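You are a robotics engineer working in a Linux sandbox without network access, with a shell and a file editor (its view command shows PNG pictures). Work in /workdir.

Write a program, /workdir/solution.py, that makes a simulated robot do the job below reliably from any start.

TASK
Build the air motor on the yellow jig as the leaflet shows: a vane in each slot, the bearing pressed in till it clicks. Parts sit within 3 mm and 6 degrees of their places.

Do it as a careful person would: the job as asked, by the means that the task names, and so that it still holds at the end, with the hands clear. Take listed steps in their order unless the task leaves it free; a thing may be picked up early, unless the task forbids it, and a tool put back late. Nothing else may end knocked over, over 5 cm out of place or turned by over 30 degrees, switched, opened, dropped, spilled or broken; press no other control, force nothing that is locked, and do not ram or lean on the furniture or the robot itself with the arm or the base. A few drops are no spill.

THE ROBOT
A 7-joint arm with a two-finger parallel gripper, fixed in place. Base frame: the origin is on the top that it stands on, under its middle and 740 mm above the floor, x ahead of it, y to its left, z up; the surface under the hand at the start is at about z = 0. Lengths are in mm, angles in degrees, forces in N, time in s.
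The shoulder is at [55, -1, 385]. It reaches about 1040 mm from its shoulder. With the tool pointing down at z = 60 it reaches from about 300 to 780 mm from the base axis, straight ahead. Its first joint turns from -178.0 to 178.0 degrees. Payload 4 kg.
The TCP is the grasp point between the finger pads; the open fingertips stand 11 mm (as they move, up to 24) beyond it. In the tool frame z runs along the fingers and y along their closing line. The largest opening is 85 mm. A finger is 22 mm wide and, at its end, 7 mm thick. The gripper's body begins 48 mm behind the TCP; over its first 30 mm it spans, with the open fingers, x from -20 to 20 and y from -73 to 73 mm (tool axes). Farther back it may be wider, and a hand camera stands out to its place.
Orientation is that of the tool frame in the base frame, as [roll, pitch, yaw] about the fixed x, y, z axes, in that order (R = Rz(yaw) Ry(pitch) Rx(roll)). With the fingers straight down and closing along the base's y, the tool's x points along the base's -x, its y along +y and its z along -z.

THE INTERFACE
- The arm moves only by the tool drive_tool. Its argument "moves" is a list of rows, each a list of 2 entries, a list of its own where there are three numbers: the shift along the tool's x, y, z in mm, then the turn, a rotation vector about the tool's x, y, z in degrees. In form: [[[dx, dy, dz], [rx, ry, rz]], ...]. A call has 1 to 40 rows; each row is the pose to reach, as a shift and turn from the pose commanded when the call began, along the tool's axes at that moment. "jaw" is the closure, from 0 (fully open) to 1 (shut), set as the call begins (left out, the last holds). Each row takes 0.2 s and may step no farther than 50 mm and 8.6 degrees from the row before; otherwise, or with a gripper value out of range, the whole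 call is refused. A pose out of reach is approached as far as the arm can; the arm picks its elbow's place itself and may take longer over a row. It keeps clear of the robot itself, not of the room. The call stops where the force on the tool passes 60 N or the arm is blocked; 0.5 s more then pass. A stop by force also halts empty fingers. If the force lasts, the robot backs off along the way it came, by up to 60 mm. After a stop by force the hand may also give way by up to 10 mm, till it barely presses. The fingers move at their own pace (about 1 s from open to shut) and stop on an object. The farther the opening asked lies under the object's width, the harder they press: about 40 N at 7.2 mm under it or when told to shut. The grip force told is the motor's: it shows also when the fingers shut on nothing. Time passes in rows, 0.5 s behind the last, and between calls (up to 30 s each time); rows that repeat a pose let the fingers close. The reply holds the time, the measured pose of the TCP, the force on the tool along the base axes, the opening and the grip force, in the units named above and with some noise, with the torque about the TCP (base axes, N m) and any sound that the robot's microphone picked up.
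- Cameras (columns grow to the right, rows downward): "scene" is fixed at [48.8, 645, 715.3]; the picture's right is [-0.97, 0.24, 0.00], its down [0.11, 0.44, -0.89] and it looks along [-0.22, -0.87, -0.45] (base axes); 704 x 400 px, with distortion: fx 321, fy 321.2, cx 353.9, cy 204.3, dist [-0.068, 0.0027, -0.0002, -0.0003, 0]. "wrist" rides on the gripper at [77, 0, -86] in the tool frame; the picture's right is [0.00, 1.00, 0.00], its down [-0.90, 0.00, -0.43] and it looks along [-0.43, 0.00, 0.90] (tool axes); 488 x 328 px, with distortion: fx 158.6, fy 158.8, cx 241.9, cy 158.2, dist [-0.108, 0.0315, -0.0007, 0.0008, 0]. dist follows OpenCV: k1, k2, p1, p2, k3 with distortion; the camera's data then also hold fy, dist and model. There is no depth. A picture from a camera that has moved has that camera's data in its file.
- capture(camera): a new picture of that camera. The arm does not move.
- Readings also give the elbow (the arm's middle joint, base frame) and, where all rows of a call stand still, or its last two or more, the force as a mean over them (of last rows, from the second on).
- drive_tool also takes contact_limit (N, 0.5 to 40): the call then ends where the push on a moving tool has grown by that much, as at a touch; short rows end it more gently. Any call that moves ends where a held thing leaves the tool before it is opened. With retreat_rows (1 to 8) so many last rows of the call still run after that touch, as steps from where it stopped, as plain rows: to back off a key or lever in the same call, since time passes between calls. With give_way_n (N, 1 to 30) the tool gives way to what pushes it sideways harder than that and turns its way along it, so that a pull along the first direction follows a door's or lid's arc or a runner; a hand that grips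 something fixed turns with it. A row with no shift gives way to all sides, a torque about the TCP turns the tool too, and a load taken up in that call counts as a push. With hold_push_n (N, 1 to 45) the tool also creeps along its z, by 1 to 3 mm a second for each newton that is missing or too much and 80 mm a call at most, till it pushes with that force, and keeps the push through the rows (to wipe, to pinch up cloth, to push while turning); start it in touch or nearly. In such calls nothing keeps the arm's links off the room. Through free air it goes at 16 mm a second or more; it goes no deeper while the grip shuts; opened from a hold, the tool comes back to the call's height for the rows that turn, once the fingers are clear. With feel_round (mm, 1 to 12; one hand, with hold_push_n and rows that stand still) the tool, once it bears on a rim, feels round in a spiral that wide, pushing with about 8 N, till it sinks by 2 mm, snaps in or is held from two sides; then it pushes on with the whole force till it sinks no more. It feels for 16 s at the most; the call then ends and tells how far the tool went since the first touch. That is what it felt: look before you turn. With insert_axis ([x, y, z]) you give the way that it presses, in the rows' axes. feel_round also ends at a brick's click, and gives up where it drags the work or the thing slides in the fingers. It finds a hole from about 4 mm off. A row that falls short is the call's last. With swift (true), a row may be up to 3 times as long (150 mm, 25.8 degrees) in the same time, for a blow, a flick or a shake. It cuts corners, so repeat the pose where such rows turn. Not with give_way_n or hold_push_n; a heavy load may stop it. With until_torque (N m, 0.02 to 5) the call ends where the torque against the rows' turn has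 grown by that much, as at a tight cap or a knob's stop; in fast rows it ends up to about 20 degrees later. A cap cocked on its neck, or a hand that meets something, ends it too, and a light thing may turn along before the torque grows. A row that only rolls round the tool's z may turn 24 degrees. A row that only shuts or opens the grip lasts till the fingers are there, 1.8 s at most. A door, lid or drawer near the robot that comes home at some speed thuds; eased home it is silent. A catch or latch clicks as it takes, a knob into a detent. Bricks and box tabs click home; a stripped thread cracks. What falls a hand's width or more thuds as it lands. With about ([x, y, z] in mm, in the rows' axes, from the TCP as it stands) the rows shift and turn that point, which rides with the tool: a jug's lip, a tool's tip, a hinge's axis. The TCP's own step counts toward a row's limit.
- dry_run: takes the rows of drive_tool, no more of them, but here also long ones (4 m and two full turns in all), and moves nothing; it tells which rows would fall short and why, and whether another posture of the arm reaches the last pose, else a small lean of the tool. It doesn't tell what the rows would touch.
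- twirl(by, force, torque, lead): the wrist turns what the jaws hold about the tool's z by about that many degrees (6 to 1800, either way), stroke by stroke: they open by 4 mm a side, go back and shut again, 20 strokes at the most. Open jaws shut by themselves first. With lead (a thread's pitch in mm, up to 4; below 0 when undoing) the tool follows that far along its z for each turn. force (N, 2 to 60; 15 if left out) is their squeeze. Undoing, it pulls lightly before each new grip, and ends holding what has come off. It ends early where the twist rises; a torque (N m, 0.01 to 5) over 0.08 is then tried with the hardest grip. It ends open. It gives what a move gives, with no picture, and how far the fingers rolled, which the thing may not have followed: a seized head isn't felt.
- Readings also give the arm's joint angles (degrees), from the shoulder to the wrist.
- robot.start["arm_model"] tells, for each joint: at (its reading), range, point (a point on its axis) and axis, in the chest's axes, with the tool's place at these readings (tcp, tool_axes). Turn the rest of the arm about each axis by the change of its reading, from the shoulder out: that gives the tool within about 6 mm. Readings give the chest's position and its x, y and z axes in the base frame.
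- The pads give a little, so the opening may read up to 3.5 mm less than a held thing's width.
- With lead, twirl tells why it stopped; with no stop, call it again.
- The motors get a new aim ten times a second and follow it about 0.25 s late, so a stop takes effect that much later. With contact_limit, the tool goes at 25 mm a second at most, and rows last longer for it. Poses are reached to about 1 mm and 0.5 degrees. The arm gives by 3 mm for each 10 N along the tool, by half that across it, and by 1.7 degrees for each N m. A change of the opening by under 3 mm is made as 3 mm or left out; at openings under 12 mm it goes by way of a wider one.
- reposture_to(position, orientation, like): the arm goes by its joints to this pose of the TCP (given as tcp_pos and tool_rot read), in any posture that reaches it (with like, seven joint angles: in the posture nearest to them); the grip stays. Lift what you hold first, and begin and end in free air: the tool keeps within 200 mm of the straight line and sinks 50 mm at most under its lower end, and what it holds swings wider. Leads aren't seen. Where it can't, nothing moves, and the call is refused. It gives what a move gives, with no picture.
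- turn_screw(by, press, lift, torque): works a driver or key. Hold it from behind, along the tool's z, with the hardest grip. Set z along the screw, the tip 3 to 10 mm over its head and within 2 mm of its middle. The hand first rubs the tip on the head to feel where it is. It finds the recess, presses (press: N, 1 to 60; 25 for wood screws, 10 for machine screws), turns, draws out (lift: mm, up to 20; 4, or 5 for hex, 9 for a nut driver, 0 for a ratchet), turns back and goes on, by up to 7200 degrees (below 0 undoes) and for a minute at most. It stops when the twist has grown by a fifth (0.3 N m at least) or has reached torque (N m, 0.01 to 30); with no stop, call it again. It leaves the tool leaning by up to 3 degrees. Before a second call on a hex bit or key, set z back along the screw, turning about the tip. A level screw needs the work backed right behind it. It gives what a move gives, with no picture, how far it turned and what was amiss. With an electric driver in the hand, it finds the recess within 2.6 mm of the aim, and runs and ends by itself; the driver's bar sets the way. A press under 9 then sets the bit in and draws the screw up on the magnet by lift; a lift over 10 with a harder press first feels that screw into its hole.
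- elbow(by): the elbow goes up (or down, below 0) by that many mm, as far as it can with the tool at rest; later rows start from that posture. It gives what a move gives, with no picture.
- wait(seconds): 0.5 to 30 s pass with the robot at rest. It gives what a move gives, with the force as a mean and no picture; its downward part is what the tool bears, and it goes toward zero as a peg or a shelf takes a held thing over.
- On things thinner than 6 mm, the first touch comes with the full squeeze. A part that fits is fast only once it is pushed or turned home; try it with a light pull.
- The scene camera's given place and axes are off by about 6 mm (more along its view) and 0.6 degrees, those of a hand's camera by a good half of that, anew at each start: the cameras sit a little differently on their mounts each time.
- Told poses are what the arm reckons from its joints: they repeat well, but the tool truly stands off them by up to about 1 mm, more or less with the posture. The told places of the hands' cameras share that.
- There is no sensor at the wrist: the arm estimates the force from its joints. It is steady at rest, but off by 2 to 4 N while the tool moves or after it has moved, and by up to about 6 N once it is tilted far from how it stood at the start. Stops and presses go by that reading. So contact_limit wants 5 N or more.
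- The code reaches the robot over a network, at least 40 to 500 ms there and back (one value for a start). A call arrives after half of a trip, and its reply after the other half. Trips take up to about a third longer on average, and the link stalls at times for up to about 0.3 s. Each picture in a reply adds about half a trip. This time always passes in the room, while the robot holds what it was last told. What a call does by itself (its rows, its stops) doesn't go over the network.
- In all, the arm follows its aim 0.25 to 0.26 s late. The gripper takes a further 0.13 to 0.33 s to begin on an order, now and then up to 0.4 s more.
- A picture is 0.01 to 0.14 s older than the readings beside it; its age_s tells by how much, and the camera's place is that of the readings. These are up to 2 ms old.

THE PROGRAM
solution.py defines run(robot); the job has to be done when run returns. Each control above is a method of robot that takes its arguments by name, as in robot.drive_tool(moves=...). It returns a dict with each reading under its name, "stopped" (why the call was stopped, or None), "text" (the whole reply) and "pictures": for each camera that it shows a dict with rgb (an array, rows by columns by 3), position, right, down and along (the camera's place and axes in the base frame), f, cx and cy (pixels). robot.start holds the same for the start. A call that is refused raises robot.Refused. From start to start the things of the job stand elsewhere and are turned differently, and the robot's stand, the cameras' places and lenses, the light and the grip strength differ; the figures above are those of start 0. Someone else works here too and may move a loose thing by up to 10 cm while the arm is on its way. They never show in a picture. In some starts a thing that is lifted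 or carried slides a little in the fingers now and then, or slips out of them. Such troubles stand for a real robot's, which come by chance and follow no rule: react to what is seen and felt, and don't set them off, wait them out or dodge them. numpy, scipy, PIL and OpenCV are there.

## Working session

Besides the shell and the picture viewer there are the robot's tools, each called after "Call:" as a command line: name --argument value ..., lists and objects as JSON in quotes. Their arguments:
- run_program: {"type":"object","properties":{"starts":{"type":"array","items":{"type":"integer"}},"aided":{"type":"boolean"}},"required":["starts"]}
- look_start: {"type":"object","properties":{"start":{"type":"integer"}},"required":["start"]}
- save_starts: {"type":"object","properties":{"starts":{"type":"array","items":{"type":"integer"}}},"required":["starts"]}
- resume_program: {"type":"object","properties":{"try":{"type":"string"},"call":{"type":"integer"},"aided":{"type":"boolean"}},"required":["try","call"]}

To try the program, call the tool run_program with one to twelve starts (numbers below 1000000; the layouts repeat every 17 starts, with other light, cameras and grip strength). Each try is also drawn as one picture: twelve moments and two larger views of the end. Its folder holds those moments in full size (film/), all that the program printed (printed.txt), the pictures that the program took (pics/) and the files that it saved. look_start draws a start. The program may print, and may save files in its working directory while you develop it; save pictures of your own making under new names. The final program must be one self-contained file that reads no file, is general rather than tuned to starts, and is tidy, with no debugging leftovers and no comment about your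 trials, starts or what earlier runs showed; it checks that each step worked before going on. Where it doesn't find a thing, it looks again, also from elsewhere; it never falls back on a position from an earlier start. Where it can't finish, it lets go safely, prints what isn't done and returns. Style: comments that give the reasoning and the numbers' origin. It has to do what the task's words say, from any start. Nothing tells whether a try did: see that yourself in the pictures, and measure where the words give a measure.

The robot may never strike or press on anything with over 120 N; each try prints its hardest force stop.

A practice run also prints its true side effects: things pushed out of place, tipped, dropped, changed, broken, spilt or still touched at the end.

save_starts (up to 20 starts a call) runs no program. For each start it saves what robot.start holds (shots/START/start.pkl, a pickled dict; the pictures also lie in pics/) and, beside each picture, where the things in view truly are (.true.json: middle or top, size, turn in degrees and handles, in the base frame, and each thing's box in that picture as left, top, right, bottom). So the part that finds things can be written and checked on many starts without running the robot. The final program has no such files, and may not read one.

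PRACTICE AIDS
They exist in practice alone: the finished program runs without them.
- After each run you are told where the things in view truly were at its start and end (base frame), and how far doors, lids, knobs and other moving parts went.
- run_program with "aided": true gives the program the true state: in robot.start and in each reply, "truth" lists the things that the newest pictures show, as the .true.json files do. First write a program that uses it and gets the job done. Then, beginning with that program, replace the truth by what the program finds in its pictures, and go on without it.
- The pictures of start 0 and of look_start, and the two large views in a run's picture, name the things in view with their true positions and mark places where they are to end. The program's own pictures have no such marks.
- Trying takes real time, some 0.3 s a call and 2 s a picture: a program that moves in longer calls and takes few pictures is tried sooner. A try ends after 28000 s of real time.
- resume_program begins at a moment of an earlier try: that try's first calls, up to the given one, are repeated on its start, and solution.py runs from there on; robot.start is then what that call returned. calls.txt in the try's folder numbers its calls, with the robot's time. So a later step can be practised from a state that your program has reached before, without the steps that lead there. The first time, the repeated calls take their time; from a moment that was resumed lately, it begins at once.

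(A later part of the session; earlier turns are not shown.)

```bash
cd /workdir && cat src/40_arm.py src/36_kinds.py
```

```text
# ---------------------------------------------------------------- the arm

SHOULDER = np.array([60.0, 0.0, 385.0])     # from the arm model, as are the lengths below
WRIST = np.array([0.0, 0.0, -310.0])        # in the tool frame
SAFE_Z = 140.0      # only the leaflet is higher, even with a part fallen on the motor


def twist_of(pose):
    """About the angle of the last joint: 0 with the camera looking at the robot."""
    return wrap(heading_and_tilt(pose)[0] - bearing_of(pose.p - SHOULDER) - 180.0)


def strain(pose):
    """How awkward a pose is for the arm; infinite if it is out of reach. The wrist gets from
    243 to 735 from the shoulder, and the last joint to 175 degrees; the margins leave the elbow
    some play. Leaning by over 56 degrees, the forearm would come down among the things."""
    stretch, twist = np.linalg.norm(pose(WRIST) - SHOULDER), twist_of(pose)
    if not 265.0 < stretch < 718.0 or abs(twist) > 145.0 or pose.R[2, 2] > -0.55:
        return np.inf
    return (twist / 80.0) ** 2 + max(stretch - 680.0, 300.0 - stretch, 0.0) / 15.0


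def within_reach(pose):
    return np.isfinite(strain(pose))


def drawn_in(pose):
    """The pose, moved towards or away from the robot if the wrist is too far or too near."""
    wrist = pose(WRIST) - SHOULDER
    level = np.sqrt(max(np.clip(np.linalg.norm(wrist), 260.0, 724.0) ** 2 - wrist[2] ** 2, 0.0))
    return pose.shifted((level - np.hypot(*wrist[:2])) * towards(bearing_of(wrist)))


def viewpoint(point, distance, twist, tilt, ahead=0.0):
    """The tool's pose that has a point at this distance from the camera, `ahead` degrees
    past the picture's middle towards the fingers."""
    heading = bearing_of(point - SHOULDER) + 180.0 + twist
    axes = hand((0, 0, 0), heading, tilt).R
    ray = turn("y", -ahead) @ CAMERA_AXES[2]
    return Pose(point - axes @ (CAMERA_AT + distance * ray), axes)


def rows(start, goal, step, spin=None, bend=0.0):
    """Poses from start to goal, along an arc round the robot so as not to cut close to it.
    `spin` picks the way round for the heading, and `bend` swerves to one side.
    If the turning takes longer than the way, it gets a head start."""
    if spin is None:
        spin = wrap(heading_and_tilt(goal)[0] - heading_and_tilt(start)[0])
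    lean = rotation_vector(start.R.T @ turn("z", -spin) @ goal.R)
    swing = wrap(bearing_of(goal.p - SHOULDER) - bearing_of(start.p - SHOULDER))
    first, last = start.p - SHOULDER, turn("z", -swing) @ (goal.p - SHOULDER)
    way = np.linalg.norm([*(last - first), np.pi * bend,
                          np.radians(swing) * max(np.hypot(*first[:2]), np.hypot(*last[:2]))])
    moving = int(way / step - 1e-6) + 1
    count = max(moving, int((abs(spin) + np.linalg.norm(lean)) / 8.0) + 1)
    swerve, poses = bend * towards(bearing_of(goal.p - start.p) + 90.0), []
    for left in range(count - 1, -1, -1):
        gone, turned = max(1.0 - left / moving, 0.0), 1.0 - left / count
        poses.append(Pose(
            SHOULDER + turn("z", gone * swing) @ (first + gone * (last - first)) + np.sin(np.pi * gone) * swerve,
            turn("z", turned * spin) @ start.R @ rotation(turned * lean)))
    return poses


class Arm:
    """Moves the robot by poses in the base frame and keeps its latest readings."""

    def __init__(self, robot):
        self.robot = robot
        self.mount = np.zeros(6)
        self.load = np.zeros((0, 3))    # the corners of what is held, in the tool frame
        self.note(robot.start)
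        self.aim = self.pose            # the commanded pose, which rows count from

    def note(self, reply):
        self.reply = reply
        self.opening = reply["gripper_width"]
        self.pose = Pose(reply["tcp_pos"],
                         Rotation.from_euler("xyz", reply["tool_rot"], degrees=True).as_matrix())

    def drive(self, poses, **options):
        """Runs rows through these poses. Tells whether it came to the last one."""
        # 20 rows turn by less than a half turn, so their rotation vectors don't wrap.
        # The short call comes first, so that the pause between calls isn't near the goal.
        for end in range(len(poses) % 20 or 20, len(poses) + 1, 20):
            part = poses[max(end - 20, 0):end]
            steps = [self.aim.inverse() @ pose for pose in part]
            self.note(self.robot.drive_tool(
                moves=[[step.p.tolist(), rotation_vector(step.R).tolist()] for step in steps], **options))
            if self.reply["stopped"] or differ(self.pose, part[-1], 5.0, 3.0):
                if 'changed by as much' not in (self.reply["stopped"] or ''): log('  short:', (part[-1].inverse() @ self.pose).p, (self.reply["stopped"] or '')[:90], self.reply['joint angles'], self.reply.get('heard', ''))  # dev
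                self.aim = self.pose
                return False
            self.aim = part[-1]
        return True

    def move(self, goal, step=20.0, **options):
        """Goes to a pose nearby; a last still row lets the arm come to rest."""
        return self.drive(rows(self.aim, goal, step) + [goal], **options)

    def raised(self, pose, floor=SAFE_Z):
        """The pose, lifted if need be till the hand and its load are above the floor,
        which is a height or a list of solids."""
        points = pose(np.vstack([hand_points(0.0, round(self.opening)), self.load]))
        rise = floor - points[:, 2].min() if np.isscalar(floor) else rise_over(points, floor)
        return pose.shifted(max(rise, 0.0) * UP)

    def across(self, goal, floor, step, bend=0.0):
        """The poses that lead up and across to over a goal, with the last joint kept off its stops."""
        start, last_joint = self.aim, self.reply["joint angles"][6]
        spin = (twist_of(goal) - last_joint - wrap(twist_of(start) - last_joint)
                + wrap(bearing_of(goal.p - SHOULDER) - bearing_of(start.p - SHOULDER)))
        return [drawn_in(self.raised(pose, floor)) for pose in [start] + rows(start, goal, step, spin, bend)]

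    def follow(self, way_of, floor, step, **options):
        """Goes through the poses that way_of() gives, from a good posture."""
        self.keep_posture(floor)
        for _ in range(2):
            way = [self.aim] + way_of()
            if self.drive([row for a, b in zip(way, way[1:] + way[-1:]) for row in rows(a, b, step)], **options):
                return
            if self.reply["stopped"]:
                raise Trouble(self.reply["stopped"])
            self.unwind()       # a joint has run into its stop
        raise Trouble("the arm can't reach that place")

    def travel(self, goal, floor=SAFE_Z, **options):
        """Goes up, across and down to a pose."""
        self.follow(lambda: self.across(goal, floor, 30.0) + [goal], floor, 35.0, **options)

    def carry(self, goal, solids):
        """Brings the load over a goal. It goes slowly, and by the lowest way round and over
        the solids, so that a part that slips out neither tumbles nor rolls far."""
        def lowest_way():
            low = goal.at_height(min(goal.p[2], self.aim.p[2]))
            ways = [self.across(low, solids, 16.0, bend) for bend in (0, 40, -40, 80, -80, 120, -120)]
            return min(ways, key=lambda way: sum(pose.p[2] - low.p[2] + 500.0 * (not within_reach(pose))
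                                                 for pose in way))
        self.follow(lowest_way, solids, 21.0)

    def keep_posture(self, floor):
        """The arm picks its own posture, and that drifts: the elbow sinks to one side, and
        a strong lean of the hand can flip the wrist over."""
        sideways = np.cross(UP, towards(bearing_of(self.pose(WRIST) - SHOULDER)))
        if abs((self.reply["elbow"] - SHOULDER) @ sideways) > 170.0:
            self.move(self.raised(self.aim, floor))
            self.note(self.robot.elbow(by=400.0))
            log('  elbow', self.reply['joint angles'], self.pose.p - self.aim.p)  # dev
        if abs(self.reply["joint angles"][4]) > 125.0:
            self.unwind()

    def unwind(self):
        """Takes the plain posture. The tool may sink by 50 and stray by 200 on the way,
        so this is done well above the leaflet, whose top is at 270."""
        self.move(drawn_in(self.raised(self.aim, 340.0)))
        outward = bearing_of(self.aim.p - SHOULDER)
        plain = hand(SHOULDER + 420.0 * towards(outward), outward + 180.0)
        self.note(self.robot.reposture_to(
            position=plain.p.tolist(), like=[outward, 20, 0, 100, 0, 60, 0],
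            orientation=Rotation.from_matrix(plain.R).as_euler("xyz", degrees=True).tolist()))
        self.aim = self.pose if self.reply["stopped"] else plain
        log('  unwind', self.reply['joint angles'], self.pose.p - self.aim.p)  # dev

    def lower(self, goal, limit=7.0):
        """Goes over a pose and down to it, but stops at a touch. Tells how far above it the tool is."""
        over = goal.at_height(self.aim.p[2])
        self.drive(rows(self.aim, over, 5.0) + [over] + rows(over, goal, 5.0) + [goal], contact_limit=limit)
        return self.pose.p[2] - goal.p[2]

    def lift(self, by):
        return self.move(self.aim.shifted(by * UP))

    def feel_round(self, radius, push):
        """Lets the hand search for a hole under what it holds, and push it in."""
        self.drive([self.aim] * 2, hold_push_n=push, feel_round=radius,
                   insert_axis=(-self.aim.R[2]).tolist())
        log('  felt:', [l for l in self.reply['text'].split('\n') if 'since' in l or 'feel' in l or 'felt' in l][:1])  # dev
        self.aim = self.pose

    def wipe(self, way, push):
        """Moves level by `way`, bearing down all along."""
        self.move(self.aim.shifted(way), 5.0, hold_push_n=push, insert_axis=(-self.aim.R[2]).tolist())
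        self.aim = self.pose

    def jaws(self, opening):
        self.drive([self.aim], jaw=closure(opening))

    def look(self):
        picture = self.robot.capture(camera="wrist")["pictures"]["wrist"]
        return View(picture, self.pose.p, self.opening, self.mount)


def closure(opening):
    return float(np.clip(1 - opening / JAW_SPAN, 0, 1))


# ---------------------------------------------------------------- the parts, and how to hold them

# A way to hold a part: its width there, the opening on the way to it, the height in the part
# of the fingertips' lowest corner, how much higher their edge may cross the part's axis when
# the hand leans, and the headings in the part's frame that it can be held from.
Hold = namedtuple("Hold", "width opening height slack headings")
# The same for a part on its side: how far under its axis that corner goes, and where along it.
SideHold = namedtuple("SideHold", "width opening depth height")
Grip = namedtuple("Grip", "width opening pose cost")    # pose: the tool's, in the part's frame
ALL_ROUND = range(0, 360, 15)


@dataclass(eq=False)
class Kind:
    name: str
    looks: tuple
    period: int         # the turn after which it fits again
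    sections: tuple     # (radius, top) of the cylinders that it consists of
    home: float         # the height of its underside when it is built in
    release: float      # ... and when the fingers let go of it
    holds: tuple        # the best one first

    @property
    def length(self):
        return self.sections[-1][1]

    def middle(self, pose):
        return pose(self.length / 2 * UP)

    def hull(self, pose):
        """Points that the part lies between; a round one's also cover its faces."""
        if self is VANE:
            return pose(corners((-VANE_WIDTH / 2, -VANE_THICK / 2, 0), (VANE_WIDTH / 2, VANE_THICK / 2, VANE_LEN)))
        disc = np.vstack([share * towards(np.arange(0.0, 360.0, 22.5)) for share in (1.0, 0.4)])
        lows = [0.0] + [top for _, top in self.sections]
        return pose(np.vstack([radius * disc + z * UP
                               for (radius, top), low in zip(self.sections, lows) for z in (low, top)]))


# The fingers have to end above the jig's rim (47) for the rotor and the cylinder, and above the
# plate's boss (95) for the bearing, which is therefore only started by hand.
ROTOR = Kind("rotor", ROTOR_LOOKS, 60, ((PINION_R, PINION_LEN), (ROTOR_R, ROTOR_FACE), (SHAFT_R, ROTOR_LEN)),
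             JIG_FLOOR - PINION_LEN, JIG_FLOOR - PINION_LEN,
             (Hold(35.4, 56, 34, 8, ALL_ROUND), Hold(35.4, 46, 42, 4, ALL_ROUND)))
CYLINDER = Kind("cylinder", CYLINDER_LOOKS, 360, ((CYLINDER_R, CYLINDER_LEN),), JIG_FLOOR, JIG_FLOOR,
                (Hold(54, 74, 14, 8, ALL_ROUND), Hold(54, 64, 22, 4, ALL_ROUND)))
PLATE = Kind("end plate", PLATE_LOOKS, 360, ((PLATE_R, PLATE_FLANGE), (BOSS_R, PLATE_LEN)),
             MOTOR_FACE, MOTOR_FACE, (Hold(32.8, 46, 8, 2, ALL_ROUND), Hold(54, 68, 1.5, 2, ALL_ROUND)))
BEARING = Kind("bearing", BEARING_LOOKS, 30, ((BEARING_R, BEARING_LEN),),
               MOTOR_FACE + PLATE_FLANGE, MOTOR_FACE + PLATE_LEN - 2.5,
               (Hold(26, 40, 3, 1.5, ALL_ROUND), Hold(26, 33, 3, 1.5, ALL_ROUND)))
# A vane ends flush with the rotor, so it always drops the last of its way. Held well down by its
# edges, it is let go 9 deep in its slot, with the fingers above the shaft (96). After that drop it
# may bounce outward, so where the bore leaves it room to, it is only nipped by its faces and
# taken down till the fingertips are just above the rotor.
VANE = Kind("vane", (), 180, ((VANE_WIDTH / 2, VANE_LEN),), JIG_FLOOR, MOTOR_FACE - 9,
            (Hold(VANE_WIDTH, 22, 27, 2, (90, 270)),))
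SIDE_HOLDS = {ROTOR: SideHold(35.4, 52, 12.0, 50.0), CYLINDER: SideHold(54, 72, 12.0, 19.0)}
FLIP = 110.0    # the most that the hand can turn a part over in one hold
VANE_NIP = 9.0
VANE_LOW_RELEASE = JIG_FLOOR + VANE_NIP + 0.8
END_FOR_END = Pose(VANE_LEN * UP, turn("x", 180.0))


def by_corner(corner, side, heading, lean, width):
    """The tool's pose that has a corner of the fingertips at this point: that towards the
    heading for side = 1, the other for side = -1."""
    axes = hand((0, 0, 0), heading, lean).R
    return Pose(corner - axes @ [-side * FINGER_HALF, 0.0, tip_reach(width)], axes)


def upright_grips(kind):
    """The hand leans about its closing line, so that the pads stay flat on the part."""
    for rank, hold in enumerate(kind.holds):
        for lean in (0, 10, -10, 20, -20, 30, -30, 40, -40, 50):
            side, slope = np.copysign(1, lean), np.radians(abs(lean))
            out = min(FINGER_HALF * np.cos(slope), hold.slack / max(np.tan(slope), 1e-3))
            for heading in hold.headings:
                corner = side * out * towards(heading) + hold.height * UP
                yield Grip(hold.width, hold.opening, by_corner(corner, side, heading, lean, hold.width),
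                           3.0 * rank + (lean / 15.0) ** 2)


def nips():
    """A vane by its faces, with the fingers so far to one side that they pass the rotor's shaft."""
    height = VANE_LEN - VANE_NIP + tip_reach(VANE_THICK)
    for side in (-1, 1):
        for heading in (0.0, 180.0):
            yield Grip(VANE_THICK, 14.0, hand([6.5 * side, 0.0, height], heading), 20.0)


def side_grips(hold, sky):
    """Grips on a lying part that has the heading `sky` of its own frame uppermost. With the hand
    leaning towards the part's top end, the turn that stands the part up leaves the hand leaning
    the other way, still above the work."""
    for lean in (30, 45, 60, 75, 90, 105, 120):
        # Beyond the upright, the fingertips' other corner is the lower one.
        side, height = (-1, hold.height) if lean <= 90 else (1, hold.height - 2 * FINGER_HALF)
        corner = -hold.depth * towards(sky) + height * UP
        for way, heading in ((1, sky), (-1, sky + 180.0)):
            yield Grip(hold.width, hold.opening,
                       by_corner(corner, way * side, heading, way * lean, hold.width),
                       ((lean - 90) / 25.0) ** 2)


def fallen_vane_grips(pose):
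    """A vane lies flat or on edge, and either end may become its top. Close beside a wall it
    is taken by its ends, with the fingers off to the open side."""
    sky = 90.0 * round(bearing_of(pose.R[2]) / 90.0)
    width, depth = (VANE_WIDTH, VANE_THICK / 2 - 0.4) if sky % 180 else (VANE_THICK, VANE_WIDTH / 2 - 1.5)
    for grip in side_grips(SideHold(width, width + 11.0, depth, VANE_LEN - 3.5), sky):
        yield grip
        yield grip._replace(pose=END_FOR_END @ standing(0, 0, 0, -2 * sky) @ grip.pose)
    flat = Pose(VANE_LEN / 2 * UP, np.c_[towards(sky + 90.0), UP, towards(sky)])
    for offset in (0.0, -5.0, 5.0, -9.0, 9.0):
        for heading in (0.0, 180.0):
            yield Grip(VANE_LEN, VANE_LEN + 10.0, flat @ hand([offset, 0.0, tip_reach(VANE_LEN) - depth], heading),
                       3.0 + abs(offset) / 3)


def presses_on(pose):
    """Ways to set the shut fingertips on a lying vane: flat and reaching past its axis by
    so much, or with a corner. Where it leans on something, its lower end is the best place."""
    half_height = np.abs(pose.R[2, :2]) @ (VANE_WIDTH / 2, VANE_THICK / 2)
    for along in (6.0, VANE_LEN / 2, VANE_LEN - 6.0):
        top = pose(along * UP) + half_height * UP
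        for rank, (lean, past) in enumerate(((0, 11), (0, 4), (0, 0), (20, 0), (-20, 0), (40, 0), (-40, 0))):
            side = np.copysign(1, lean)
            for heading in ALL_ROUND:
                tool = by_corner(top + past * towards(heading), side, heading, lean, 0.0)
                yield Grip(0.0, 0.0, pose.inverse() @ tool, rank + top[2] + abs(along - VANE_LEN / 2) / 10)


def overturned_plate_grips():
    """By the rim, with the hand leaning as far as it can, so that it can then swing furthest."""
    on_boss = Pose(PLATE_LEN * UP, turn("x", 180.0))
    for heading in ALL_ROUND:
        yield Grip(54, 68, on_boss @ by_corner(2.0 * UP - 3.0 * towards(heading), 1, heading, FLIP / 2, 54), 0.0)


def grips_on(kind, pose):
    if kind is VANE:
        return list(fallen_vane_grips(pose)) if is_lying(pose) else [*upright_grips(kind), *nips()]
    if is_lying(pose) and kind in SIDE_HOLDS:
        return list(side_grips(SIDE_HOLDS[kind], bearing_of(pose.R[2])))
    return list(overturned_plate_grips() if is_overturned(pose) else upright_grips(kind))


# ---------------------------------------------------------------- keeping clear

# Something to keep clear of: a rectangle, grown by a radius, and all that lies under its top.
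Solid = namedtuple("Solid", "pose half radius top")


def post(pose, radius, top):
    return Solid(pose, (0.0, 0.0), radius, top)


def solids_of(kind, pose):
    if kind is not VANE and is_upright(pose):
        return [post(pose, radius, top) for radius, top in kind.sections]
    middle = standing(*kind.middle(pose)[:2], 0.0, bearing_of(pose.R[:, 2]) if is_lying(pose) else pose.yaw)
    *half, top = np.abs(middle.inverse()(kind.hull(pose))).max(0)
    return [Solid(middle, half, 0.0, top)]


def beside_and_above(points, solid):
    local = (points - solid.pose.p) @ solid.pose.R
    beyond = np.maximum(np.abs(local[:, :2]) - solid.half, 0.0)
    return np.hypot(*beyond.T) - solid.radius, local[:, 2] - solid.top


def gap(points, solids):
    """The least room beside the points. Over a solid a millimetre counts as eight,
    because the fingers have to work just above the bench and the motor."""
    return min(np.maximum(beside, 8.0 * above).min()
               for beside, above in (beside_and_above(points, solid) for solid in solids))


def rise_over(points, solids):
    """How far the points must rise to pass 7 over the bench and 13 over or beside the solids,
    which allows for the corners that the arm cuts and for a part that has slid down a little.
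    Farther from a solid the way falls off by 2 in 1."""
    return max([7.0 - points[:, 2].min()]
               + [(13.0 - above - 2.0 * np.maximum(beside - 13.0, 0.0)).max()
                  for beside, above in (beside_and_above(points, solid) for solid in solids)])


@lru_cache(maxsize=None)
def hand_points(*openings):
    """Points all through the hand at these openings, with its camera and the wrist."""
    camera, wrist = ((35, -45, -120), (102, 45, -64)), ((-50, -50, -340), (50, 50, -110))
    points = []
    for low, high in [camera, wrist] + [box for w in openings for box in hand_boxes(w)]:
        spacing = 4.0 + max(10.0 - high[2], 0.0) / 8      # finest at the fingertips
        lines = [np.linspace(a, b, int((b - a) / spacing) + 2) for a, b in zip(low, high)]
        points.append(np.stack(np.meshgrid(*lines), -1).reshape(-1, 3))
    return np.vstack(points)
```

```bash
cd /workdir && cat src/35_parts.py src/37_chart.py src/20_view.py
```

```text
# ---------------------------------------------------------------- the parts' looks

def slot_sides():
    """For both walls of each of the rotor's six slots: its way out and the way to that wall."""
    return [(out, s * np.cross(UP, out)) for out in towards(np.arange(0.0, 360.0, 60.0))
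            for s in (-1, 1)]


def rotor_face_model():
    """The slots in the rotor's face and the bright end of its shaft. Seen from about 30
    degrees off its axis, machined faces are bright and slots and bores are dark.
    In the cool channel a slot is still dark when it has its orange vane."""
    def past_shaft(points, across, eye):
        seen = np.full(len(points), eye[2] > ROTOR_LEN)
        for z in np.linspace(ROTOR_FACE, ROTOR_LEN, 5):
            sight = points + (eye - points) * (z - ROTOR_FACE) / (eye[2] - ROTOR_FACE)
            seen &= np.hypot(sight[:, 0], sight[:, 1]) > SHAFT_R + 1.0
        return seen

    walls = []
    for out, side in slot_sides():
        start = side * SLOT_WIDTH / 2 + ROTOR_FACE * UP
        walls.append(line(start + 9.0 * out, start + 16.0 * out, side, 5, "cool", 1, past_shaft))
    return [joined(walls), ring(SHAFT_R - 0.7, ROTOR_LEN, "grey", -1)]


def in_front(points, across, eye):
    """The part's round side is within 60 degrees of facing the camera here."""
    sight, out = (eye - points)[:, :2], points[:, :2]
    return (sight * out).sum(1) > 0.5 * np.linalg.norm(out, axis=1) * np.linalg.norm(sight, axis=1)


def lying_rotor_model():
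    """The slots along the rotor's side, the ends of its body and its bright shaft."""
    lips = []
    for out, side in slot_sides():
        start = side * SLOT_WIDTH / 2 + out * (ROTOR_R - 0.3)
        lips.append(line(start + (PINION_LEN + 3) * UP, start + (ROTOR_FACE - 3) * UP, side,
                         8, "grey", 1, in_front))
    return [joined(lips), flank(SHAFT_R, ROTOR_FACE + 4, ROTOR_LEN - 1, "grey", -1),
            ring(ROTOR_R, PINION_LEN, "grey", 0, in_front), ring(ROTOR_R, ROTOR_FACE, "grey", 0, in_front),
            ring(SHAFT_R - 0.3, ROTOR_LEN, "grey", 0, facing), flank(PINION_R, 1.0, 12.0, "grey", 0)]


def lying_cylinder_model():
    """Its outline and the six dark ports on its thin side, which is on top when it has rolled to rest."""
    ports = []
    for angle in (62.0, 90.0, 118.0):
        for z in (11.0, 27.0):
            out = towards(angle)
            middle, half = CYLINDER_R * out + z * UP, (3.0 * np.cross(UP, out), 3.7 * UP)
            for across, along in (half, half[::-1]):
                ports += [line(middle + s * across - 0.5 * along, middle + s * across + 0.5 * along,
                               s * across / np.linalg.norm(across), 3, "grey", 1, in_front) for s in (-1, 1)]
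    return [joined(ports), flank(CYLINDER_R, 2.0, CYLINDER_LEN - 2.0, "grey", 0),
            ring(CYLINDER_R, 0.0, "grey", 0, in_front), ring(CYLINDER_R, CYLINDER_LEN, "grey", 0, in_front)]


def dowel_hole(z, channel):
    return ring(2.2, z, channel, 1, centre=(0.0, -PIN_AT))


def above_rack(points, across, eye):
    return outline(points, across, eye) & (points[:, 2] > RACK_TOP - RACK_FLOOR + 3.0)


ROTOR_EDGES = rotor_face_model()
CYLINDER_EDGES = [ring(CYLINDER_R - 0.2, CYLINDER_LEN, "grey", -1),
                  ring(BORE_R, CYLINDER_LEN, "grey", 1, centre=(0.0, BORE_SHIFT)),
                  dowel_hole(CYLINDER_LEN, "grey")]
PLATE_EDGES = [ring(PLATE_R, PLATE_FLANGE, "red", -1, turned_away),
               ring(PLATE_R, PLATE_FLANGE, "r", -1, facing),
               ring(BOSS_R, PLATE_LEN, "r", -1), ring(13.35, PLATE_LEN, "r", 1),
               ring(5.0, PLATE_FLANGE, "red", 1, turned_away), dowel_hole(PLATE_FLANGE, "red")]
OVERTURNED_PLATE_EDGES = [ring(PLATE_R, 0.0, "red", -1, turned_away), ring(PLATE_R, 0.0, "r", -1, facing),
                          ring(5.3, 0.0, "red", 1), dowel_hole(0.0, "red")]
BEARING_EDGES = [ring(radius, BEARING_LEN, "r", sign)
                 for radius, sign in ((12.9, -1), (10.74, 1), (7.6, -1), (5.2, 1))]
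VANE_EDGES = [box(VANE_WIDTH / 2, VANE_THICK / 2, VANE_LEN, "red", 1.5)]
RACKED_VANE_EDGES = [edge._replace(seen=above_rack) for edge in VANE_EDGES]
RACK_SLOTS = [standing((k - 2.5) * RACK_PITCH, 0.0, RACK_FLOOR, 90.0) for k in range(6)]
RACK_EDGES = [frame(*RACK_HALF, RACK_TOP, "warm", 3.0)]

# How a round part may be met: its edges, and the poses round a point that a search begins with.
# Upright comes first. The cylinder and the bearing are the same either way up.
Look = namedtuple("Look", "edges poses")
ROTOR_LOOKS = (Look(ROTOR_EDGES, [standing(*ORIGIN, yaw) for yaw in (0, 20, 40)]),
               Look(lying_rotor_model(), [lying(ORIGIN, SHAFT_MIDDLE, direction, roll)
                                          for direction in range(0, 360, 8) for roll in (0, 20, 40)]))
CYLINDER_LOOKS = (Look(CYLINDER_EDGES, [standing(*ORIGIN, yaw) for yaw in (0, 90, 180, 270)]),
                  Look(lying_cylinder_model(), [lying(ORIGIN, CYLINDER_LEN / 2, direction, -90.0)
                                                for direction in range(0, 180, 10)]))
PLATE_LOOKS = (Look(PLATE_EDGES, [Pose()]), Look(OVERTURNED_PLATE_EDGES, [Pose(R=turn("x", 180.0))]))
BEARING_LOOKS = (Look(BEARING_EDGES, [Pose()]),)


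# ---------------------------------------------------------------- the bench from above

class Chart:
    """Top-down maps of the bench, blended from several views. A thing is sharp in the map
    that is made for the height of its top; what lies higher or lower is smeared."""
    CELL = 1.5

    def __init__(self, views, jig):
        self.views, self.jig, self.maps = views, jig, {}
        x, y = np.meshgrid(np.arange(-450, 600, self.CELL), np.arange(-400, 350, self.CELL))
        self.points = jig(np.dstack([x, y, np.zeros_like(x)]))
        self.free = np.hypot(self.points[..., 0], self.points[..., 1]) > STAND_R + 10
        self.leaflet = self.find_leaflet()

    def level(self, z):
        if z not in self.maps:
            points = self.points[::4, ::4] + z * UP     # in between, the pixels are interpolated
            columns, rows = np.float32(np.indices(self.free.shape)[::-1] / 4)
            sums, weights = 0.0, 0.0
            for view in self.views:
                eye = view.camera().p
                steepness = (eye[2] - z) / np.linalg.norm(points - eye, axis=-1)
                fine = cv2.remap(np.float32(np.dstack([view.project(points), steepness])),
                                 columns, rows, cv2.INTER_LINEAR, borderMode=cv2.BORDER_REPLICATE)
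                pixels = np.ascontiguousarray(fine[..., :2])
                weight = cv2.remap(view.clear, pixels, None, cv2.INTER_NEAREST) * fine[..., 2] ** 6
                sums += weight[..., None] * cv2.remap(view.colours, pixels, None, cv2.INTER_LINEAR)
                weights += weight
            # What no view shows is filled with the bench's grey.
            self.maps[z] = channels_of((sums + 100 * 1e-4) / (weights + 1e-4)[..., None])
        return self.maps[z]

    def find_leaflet(self):
        """The pose of the middle of the leaflet's lower edge, or None. Its drawings would
        pass for parts, so it is struck from the area that is searched."""
        paper = (self.level(8.0)["b"] > 135) & self.free
        paper[:int(480 / self.CELL)] = False        # it stands behind the jig
        patches = blobs(paper, 3000)
        if not patches:
            return None
        hull = cv2.convexHull(np.int32(max(patches, key=len)))
        cover = cv2.fillConvexPoly(np.zeros(paper.shape, np.uint8), hull, 1)
        self.free &= cv2.dilate(cover, np.ones((9, 9))) == 0
        ends = cv2.approxPolyDP(hull, 5.0, True)[:, 0]
        # The outline runs anticlockwise, so the lower edge is the side that gains most x.
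        k = np.argmax(np.roll(ends[:, 0], -1) - ends[:, 0])
        left, right = (self.points[row, column] for column, row in np.roll(ends, -k, 0)[:2])
        return standing(*(left + right) / 2, bearing_of(right - left))

    def template(self, half, values_at):
        x, y = np.meshgrid(*[np.arange(-(half // self.CELL), half // self.CELL + 1) * self.CELL] * 2)
        return values_at(x, y)

    def matches(self, image, templates, count):
        """The places where one of the templates (NaN: doesn't matter) fits best, each as
        (score, point, which template). The score is the correlation; a floor under the
        image's spread keeps faint stains from scoring like real things."""
        image, scores = np.float32(image), []
        for template in templates:
            inside = np.float32(np.isfinite(template)) / np.isfinite(template).sum()
            pattern = np.nan_to_num((template - np.nanmean(template)) / np.nanstd(template))
            mean = cv2.filter2D(image, -1, inside)
            spread = np.maximum(cv2.filter2D(image * image, -1, inside) - mean * mean, 0)
            scores.append(cv2.filter2D(image, -1, pattern * inside) / np.sqrt(spread + 15.0 ** 2))
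        best = np.max(scores, 0) * self.free
        peaks = np.argwhere((best == ndimage.maximum_filter(best, 15)) & (best > 0.1))
        peaks = sorted(map(tuple, peaks), key=lambda peak: -best[peak])[:count]
        return [(float(best[peak]), self.points[peak], int(np.argmax([s[peak] for s in scores])))
                for peak in peaks]

    def round_things(self, z, channel, profile, count=3):
        """Matches a profile of (outer radius, value) steps."""
        radii, values = np.transpose(profile)
        template = self.template(radii[-1], lambda x, y: np.append(values, np.nan)[
            np.searchsorted(radii, np.hypot(x, y))])
        return [(score, point) for score, point, _ in
                self.matches(self.level(z)[channel], [template], count)]

    def oblong_things(self, image, half_x, half_y, count=3):
        """Matches a bright rectangle with a dark border, turned every way."""
        def turned(x, y, angle):
            u, v, _ = np.abs(np.dstack([x, y, 0 * x]) @ turn("z", angle)).transpose(2, 0, 1)
            beyond = np.maximum(u - half_x, v - half_y)
            return np.where(beyond < 8.0, beyond < 0.0, np.nan)

        angles = np.arange(0.0, 180.0, 5.0 if half_x > 50 else 15.0)
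        templates = [self.template(np.hypot(half_x, half_y) + 8, lambda x, y: turned(x, y, angle))
                     for angle in angles]
        return [(score, standing(*point, self.jig.yaw + angles[k]))
                for score, point, k in self.matches(image, templates, count)]

    def tinted(self, z, redness, tolerance):
        """100 where the map is a brown or orange with this share of red over green."""
        level = self.level(z)
        red, yellow = level["red"] / (level["r"] + 10), level["yellow"] / (level["r"] + 10)
        return 100 * np.exp(-((red - redness) / tolerance) ** 2 - ((yellow - 0.2) / 0.17) ** 2)

# ---------------------------------------------------------------- pictures

def channels_of(colours):
    r, g, b = np.moveaxis(colours, -1, 0)
    return {"r": r, "b": b, "grey": (r + g + b) / 3,
            "yellow": np.minimum(r, g) - b, "red": r - g, "warm": r - b, "cool": 1.5 * b - r}


class View:
    """A picture of the hand camera with the tool's pose at that moment."""

    def __init__(self, picture, tcp, opening, mount):
        axes = np.array([picture["right"], picture["down"], picture["along"]], float)
        # The camera's axes are told with more decimals than the tool's angles.
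        self.tool = Pose(tcp, Rotation.from_matrix(axes.T @ CAMERA_AXES).as_matrix())
        self.opening = opening
        self.focal = np.array([picture["f"], picture["fy"]], float)
        self.centre = np.array([picture["cx"], picture["cy"]], float)
        self.dist = np.array(picture["dist"], float)
        self.rgb = picture["rgb"].astype(np.float32)
        self.set_mount(mount)
        # Most of what lies straight under the camera is bench. Scaling each colour to make
        # that a grey of 100 takes out the exposure and the colour cast.
        eye = self.camera().p
        grid = np.linspace(-0.8, 0.8, 40) * eye[2]
        pixels = self.project([[eye[0] + x, eye[1] + y, 0.0] for x in grid for y in grid])
        columns, rows = np.int32(pixels[self.shows(pixels)]).T
        colours = self.rgb[rows, columns]
        usual = np.abs(np.log((colours + 1) / (np.median(colours, 0) + 1))).max(1).argsort()
        bench = np.median(colours[usual[:len(usual) // 2]], 0)
        self.colours = np.float32(self.rgb * (100.0 / np.maximum(bench, 20.0)))
        self.channels = channels_of(self.colours)

    def set_mount(self, mount):
        """Takes the mount's error (shift and turn in the tool frame) into account
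        and works out which pixels the gripper hides."""
        self.mount = np.array(mount, float)
        self.clear = np.ones(self.rgb.shape[:2], np.uint8)
        self.clear[:3] = self.clear[-3:] = self.clear[:, :3] = self.clear[:, -3:] = 0
        for low, high in hand_boxes(self.opening):
            self.ignore(self.tool(corners(low, high)))

    def ignore(self, points):
        """Strikes out the pixels of what lies between these points."""
        pixels = self.project(points).clip(-2000, 2000)
        cv2.fillConvexPoly(self.clear, cv2.convexHull(np.int32(pixels.round())), 0)

    def camera(self, mount=None):
        mount = self.mount if mount is None else mount
        return self.tool @ Pose(CAMERA_AT + mount[:3], rotation(mount[3:]) @ CAMERA_AXES.T)

    def project(self, points, mount=None):
        camera = self.camera(mount)
        q = (np.asarray(points, float) - camera.p) @ camera.R
        # Points behind the camera are sent far outside the picture.
        depth = np.maximum(q[..., 2], 0.2 * np.hypot(q[..., 0], q[..., 1]) + 1e-6)
        x, y = q[..., 0] / depth, q[..., 1] / depth
        k1, k2, p1, p2, k3 = self.dist
        r2 = x * x + y * y
        radial = 1 + r2 * (k1 + r2 * (k2 + r2 * k3))
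        return np.stack([x * radial + 2 * p1 * x * y + p2 * (r2 + 2 * x * x),
                         y * radial + 2 * p2 * x * y + p1 * (r2 + 2 * y * y)],
                        -1) * self.focal + self.centre

    def on_level(self, pixels, z):
        """The points at height z that these pixels show."""
        matrix = np.array([[self.focal[0], 0, self.centre[0]],
                           [0, self.focal[1], self.centre[1]], [0, 0, 1]])
        flat = cv2.undistortPointsIter(np.asarray(pixels, float).reshape(-1, 1, 2), matrix,
                                       self.dist, None, None, (3, 40, 1e-8)).reshape(-1, 2)
        camera = self.camera()
        rays = np.c_[flat, np.ones(len(flat))] @ camera.R.T
        return camera.p + rays * ((z - camera.p[2]) / np.minimum(rays[:, 2], -1e-3))[:, None]

    def sample(self, channel, pixels, order=1):
        return ndimage.map_coordinates(self.channels[channel], [pixels[..., 1], pixels[..., 0]],
                                       order=order, mode="nearest")

    def shows(self, pixels):
        return ndimage.map_coordinates(self.clear, [pixels[..., 1], pixels[..., 0]], order=0) > 0

    def values(self, channel, points):
        """The channel at these points of the room; NaN where the picture doesn't show them."""
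        pixels = self.project(points)
        return np.where(self.shows(pixels), self.sample(channel, pixels), np.nan)


# An edge of a model: its points, the unit vectors across and along it, the channel it shows
# in, whether that channel rises (1) or falls (-1) across it or does either (0), and a rule
# `seen(points, across, eye)` for which points a camera at `eye` sees (all in the model's frame).
Edge = namedtuple("Edge", "points across along channel sign seen")
FEWEST_POINTS = 30      # a model that shows fewer edge points than this scores less


def always(points, across, eye):
    return np.ones(len(points), bool)


def facing(points, across, eye):
    """The edge's outside is turned to the camera."""
    return ((eye - points) * across).sum(1) > 0


def turned_away(points, across, eye):
    return ~facing(points, across, eye)


def grazing(points, across, eye):
    """The line of sight touches a round side here, to within 3 degrees."""
    sight = (eye - points)[:, :2]
    return np.abs((sight * across[:, :2]).sum(1)) < 0.053 * np.linalg.norm(sight, axis=1)


def outline(points, across, eye):
    """Of the two faces of a box that meet at the edge, the camera sees just one."""
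    return np.where(across == 0, 1.0, across * (eye - points)).prod(1) < 0


def ring(radius, z, channel, sign, seen=always, centre=(0.0, 0.0)):
    count = int(np.clip(3 * radius, 14, 60))
    across = towards(np.arange(count) * 360.0 / count)
    return Edge(radius * across + [centre[0], centre[1], z], across, np.cross(UP, across),
                channel, sign, seen)


def line(start, end, across, count, channel, sign, seen=always):
    start, end = np.array(start, float), np.array(end, float)
    along = (end - start) / np.linalg.norm(end - start)
    return Edge(np.linspace(start, end, count), np.tile(np.array(across, float), (count, 1)),
                np.tile(along, (count, 1)), channel, sign, seen)


def joined(edges):
    """Edges of the same kind as one."""
    return Edge(*(np.vstack([edge[k] for edge in edges]) for k in range(3)), *edges[0][3:])


def flank(radius, low, high, channel, sign):
    """The two straight sides of an upright cylinder's outline."""
    return joined([line(radius * out + low * UP, radius * out + high * UP, out,
                        int((high - low) / 3) + 2, channel, sign, grazing)
                   for out in towards(np.arange(0.0, 360.0, 6.0))])


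def frame(half_x, half_y, z, channel, spacing, centre=(0.0, 0.0)):
    """The sides of a level rectangle that stands out in the channel."""
    half, sides = np.array([half_x, half_y, 0.0]), []
    for out in towards(np.arange(0.0, 360.0, 90.0)):
        middle, run = [centre[0], centre[1], z] + out * half, 0.75 * np.cross(UP, out) * half
        sides.append(line(middle - run, middle + run, out,
                          int(2 * np.linalg.norm(run) / spacing) + 1, channel, -1))
    return joined(sides)


def box(half_x, half_y, height, channel, spacing):
    """The outline of an upright box that stands out in the channel."""
    half, edges = np.array([half_x, half_y, height / 2]), []
    for along in np.eye(3):
        for s, t in ((1, 1), (1, -1), (-1, 1), (-1, -1)):
            out = s * np.roll(along, 1) + t * np.roll(along, 2)
            middle, run = (UP + out) * half, 0.75 * along * half
            edges.append(line(middle - run, middle + run, out,
                              int(2 * np.linalg.norm(run) / spacing) + 1, channel, -1, outline))
    return joined(edges)


def edge_in_view(view, edge, pose):
    """An edge's pixels, their unit normals in the picture, and which of them can be seen."""
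    pixels = view.project(pose(edge.points))
    along = view.project(pose(edge.points + 0.1 * edge.along)) - pixels
    across = view.project(pose(edge.points + 0.1 * edge.across)) - pixels
    normals = along[:, ::-1] * [1, -1] / (np.linalg.norm(along, axis=1, keepdims=True) + 1e-12)
    normals *= np.where((normals * across).sum(1) < 0, -1, 1)[:, None]
    eye = pose.inverse()(view.camera().p)
    seen = (edge.seen(edge.points, edge.across, eye)
            & view.shows(pixels + 1.5 * normals) & view.shows(pixels - 1.5 * normals))
    return pixels, normals, seen


def edge_strength(view, model, pose, shifts, span=1.0):
    """How well the model's edges show when it is moved by each of the shifts: the mean
    step over 2 * span pixels. The root keeps a few very strong steps from deciding."""
    total, count = np.zeros(len(shifts)), 0
    for edge in model:
        _, normals, seen = edge_in_view(view, edge, pose)
        pixels = view.project(pose(edge.points[seen])[None] + shifts[:, None])
        step = (view.sample(edge.channel, pixels + span * normals[seen])
                - view.sample(edge.channel, pixels - span * normals[seen]))
        step = step * edge.sign if edge.sign else np.abs(step)
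        total += (np.sign(step) * np.sqrt(np.abs(step)) * view.shows(pixels)).sum(1)
        count += seen.sum()
    return total / max(count, FEWEST_POINTS)


def scan(views, model, poses, reach, step, span=1.0, axes=np.eye(3)[:2]):
    """The best of these poses, each shifted by up to `reach` along two axes, and its strength."""
    offsets = np.arange(-reach, reach + step / 2, step)
    shifts = np.array([[u, v] for u in offsets for v in offsets]) @ axes
    best, best_strength = None, -np.inf
    for pose in poses:
        strength = np.mean([edge_strength(view, model, pose, shifts, span) for view in views], 0)
        if strength.max() > best_strength:
            best, best_strength = pose.shifted(shifts[strength.argmax()]), strength.max()
    return best, float(best_strength)


def find_edges(view, model, pose, width):
    """Looks for the steepest step within `width` pixels across each visible edge point.
    Gives the model points that found one, its place and normal, and how many were tried."""
    offsets = np.arange(-width - 0.5, width + 0.51, 0.25)
    found, tried = [], 0
    for edge in model:
        pixels, normals, seen = edge_in_view(view, edge, pose)
        points, pixels, normals = edge.points[seen], pixels[seen], normals[seen]
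        tried += len(points)
        profile = view.sample(edge.channel, pixels[:, None] + offsets[:, None] * normals[:, None])
        slope = profile[:, 4:] - profile[:, :-4]       # over one pixel
        slope = slope * edge.sign if edge.sign else np.abs(slope)
        peak = slope.argmax(1)
        top = slope.max(1, keepdims=True)
        # The middle of the peak's upper half is steadier than its very top.
        near = np.abs(np.arange(slope.shape[1]) - peak[:, None]) <= 4
        weight = np.maximum(slope - 0.6 * top, 0) * near + 1e-9
        offset = (weight * offsets[2:-2]).sum(1) / weight.sum(1)
        good = (peak > 0) & (peak < slope.shape[1] - 1) & (top[:, 0] > 4.0)    # above the grain
        found.append(np.c_[points, pixels + offset[:, None] * normals, normals][good])
    found = np.vstack(found)
    return found[:, :3], found[:, 3:5], found[:, 5:], tried


def solve(misses, start, prior, spread):
    """Robust Gauss-Newton: makes misses(x), in pixels, small while x stays within about
    `spread` of `prior`. Edges are found to about 0.3 pixel; larger misses count less."""
    x, spread = np.array(start, float), np.array(spread, float)
    for _ in range(6):
        miss = misses(x)
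        slopes = np.stack([(misses(x + 0.01 * unit) - miss) / 0.01 for unit in np.eye(len(x))], 1)
        weight = 1 / (0.4 ** 2 + miss ** 2)
        x -= np.linalg.solve((slopes.T * weight) @ slopes + np.diag(spread ** -2.0),
                             (slopes.T * weight) @ miss + (x - prior) / spread ** 2)
    return x


def fit(views, model, pose_of, spread, widths=(2.5, 1.5, 1.2)):
    """Fits pose_of(x), from x = 0, to the views' edges. Gives the pose and the share of
    the visible edge points that have a step within 0.7 pixel of them."""
    x = prior = np.zeros(len(spread))
    for width in widths:
        found = [find_edges(view, model, pose_of(x), width) for view in views]

        def misses(y):
            pose = pose_of(y)
            return np.concatenate([((view.project(pose(points)) - pixels) * normals).sum(1)
                                   for view, (points, pixels, normals, _) in zip(views, found)])
        x = solve(misses, x, prior, spread)
    tried = max(sum(f[3] for f in found), FEWEST_POINTS * len(views))
    return pose_of(x), float((np.abs(misses(x)) < 0.7).sum() / tried)


def fit_standing(views, model, pose, rise=0.01, spin=10.0, widths=(2.5, 1.5, 1.2)):
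    """Fits the place and yaw of a thing that keeps its lean; `rise` and `spin` are how far
    its height and its yaw may be off."""
    return fit(views, model, lambda x: Pose(pose.p + x[:3], turn("z", x[3]) @ pose.R),
               (5.0, 5.0, rise, spin), widths)


def fit_free(views, model, pose, pivot, shift=(5.0, 5.0, 5.0), swing=(10.0, 10.0, 10.0)):
    """Fits shifts along the thing's own axes, and turns about them at the height `pivot`."""
    lever = Pose(pivot * UP)
    return fit(views, model, lambda x: pose @ lever @ Pose(x[:3], rotation(x[3:])) @ lever.inverse(),
               np.r_[shift, swing])
```

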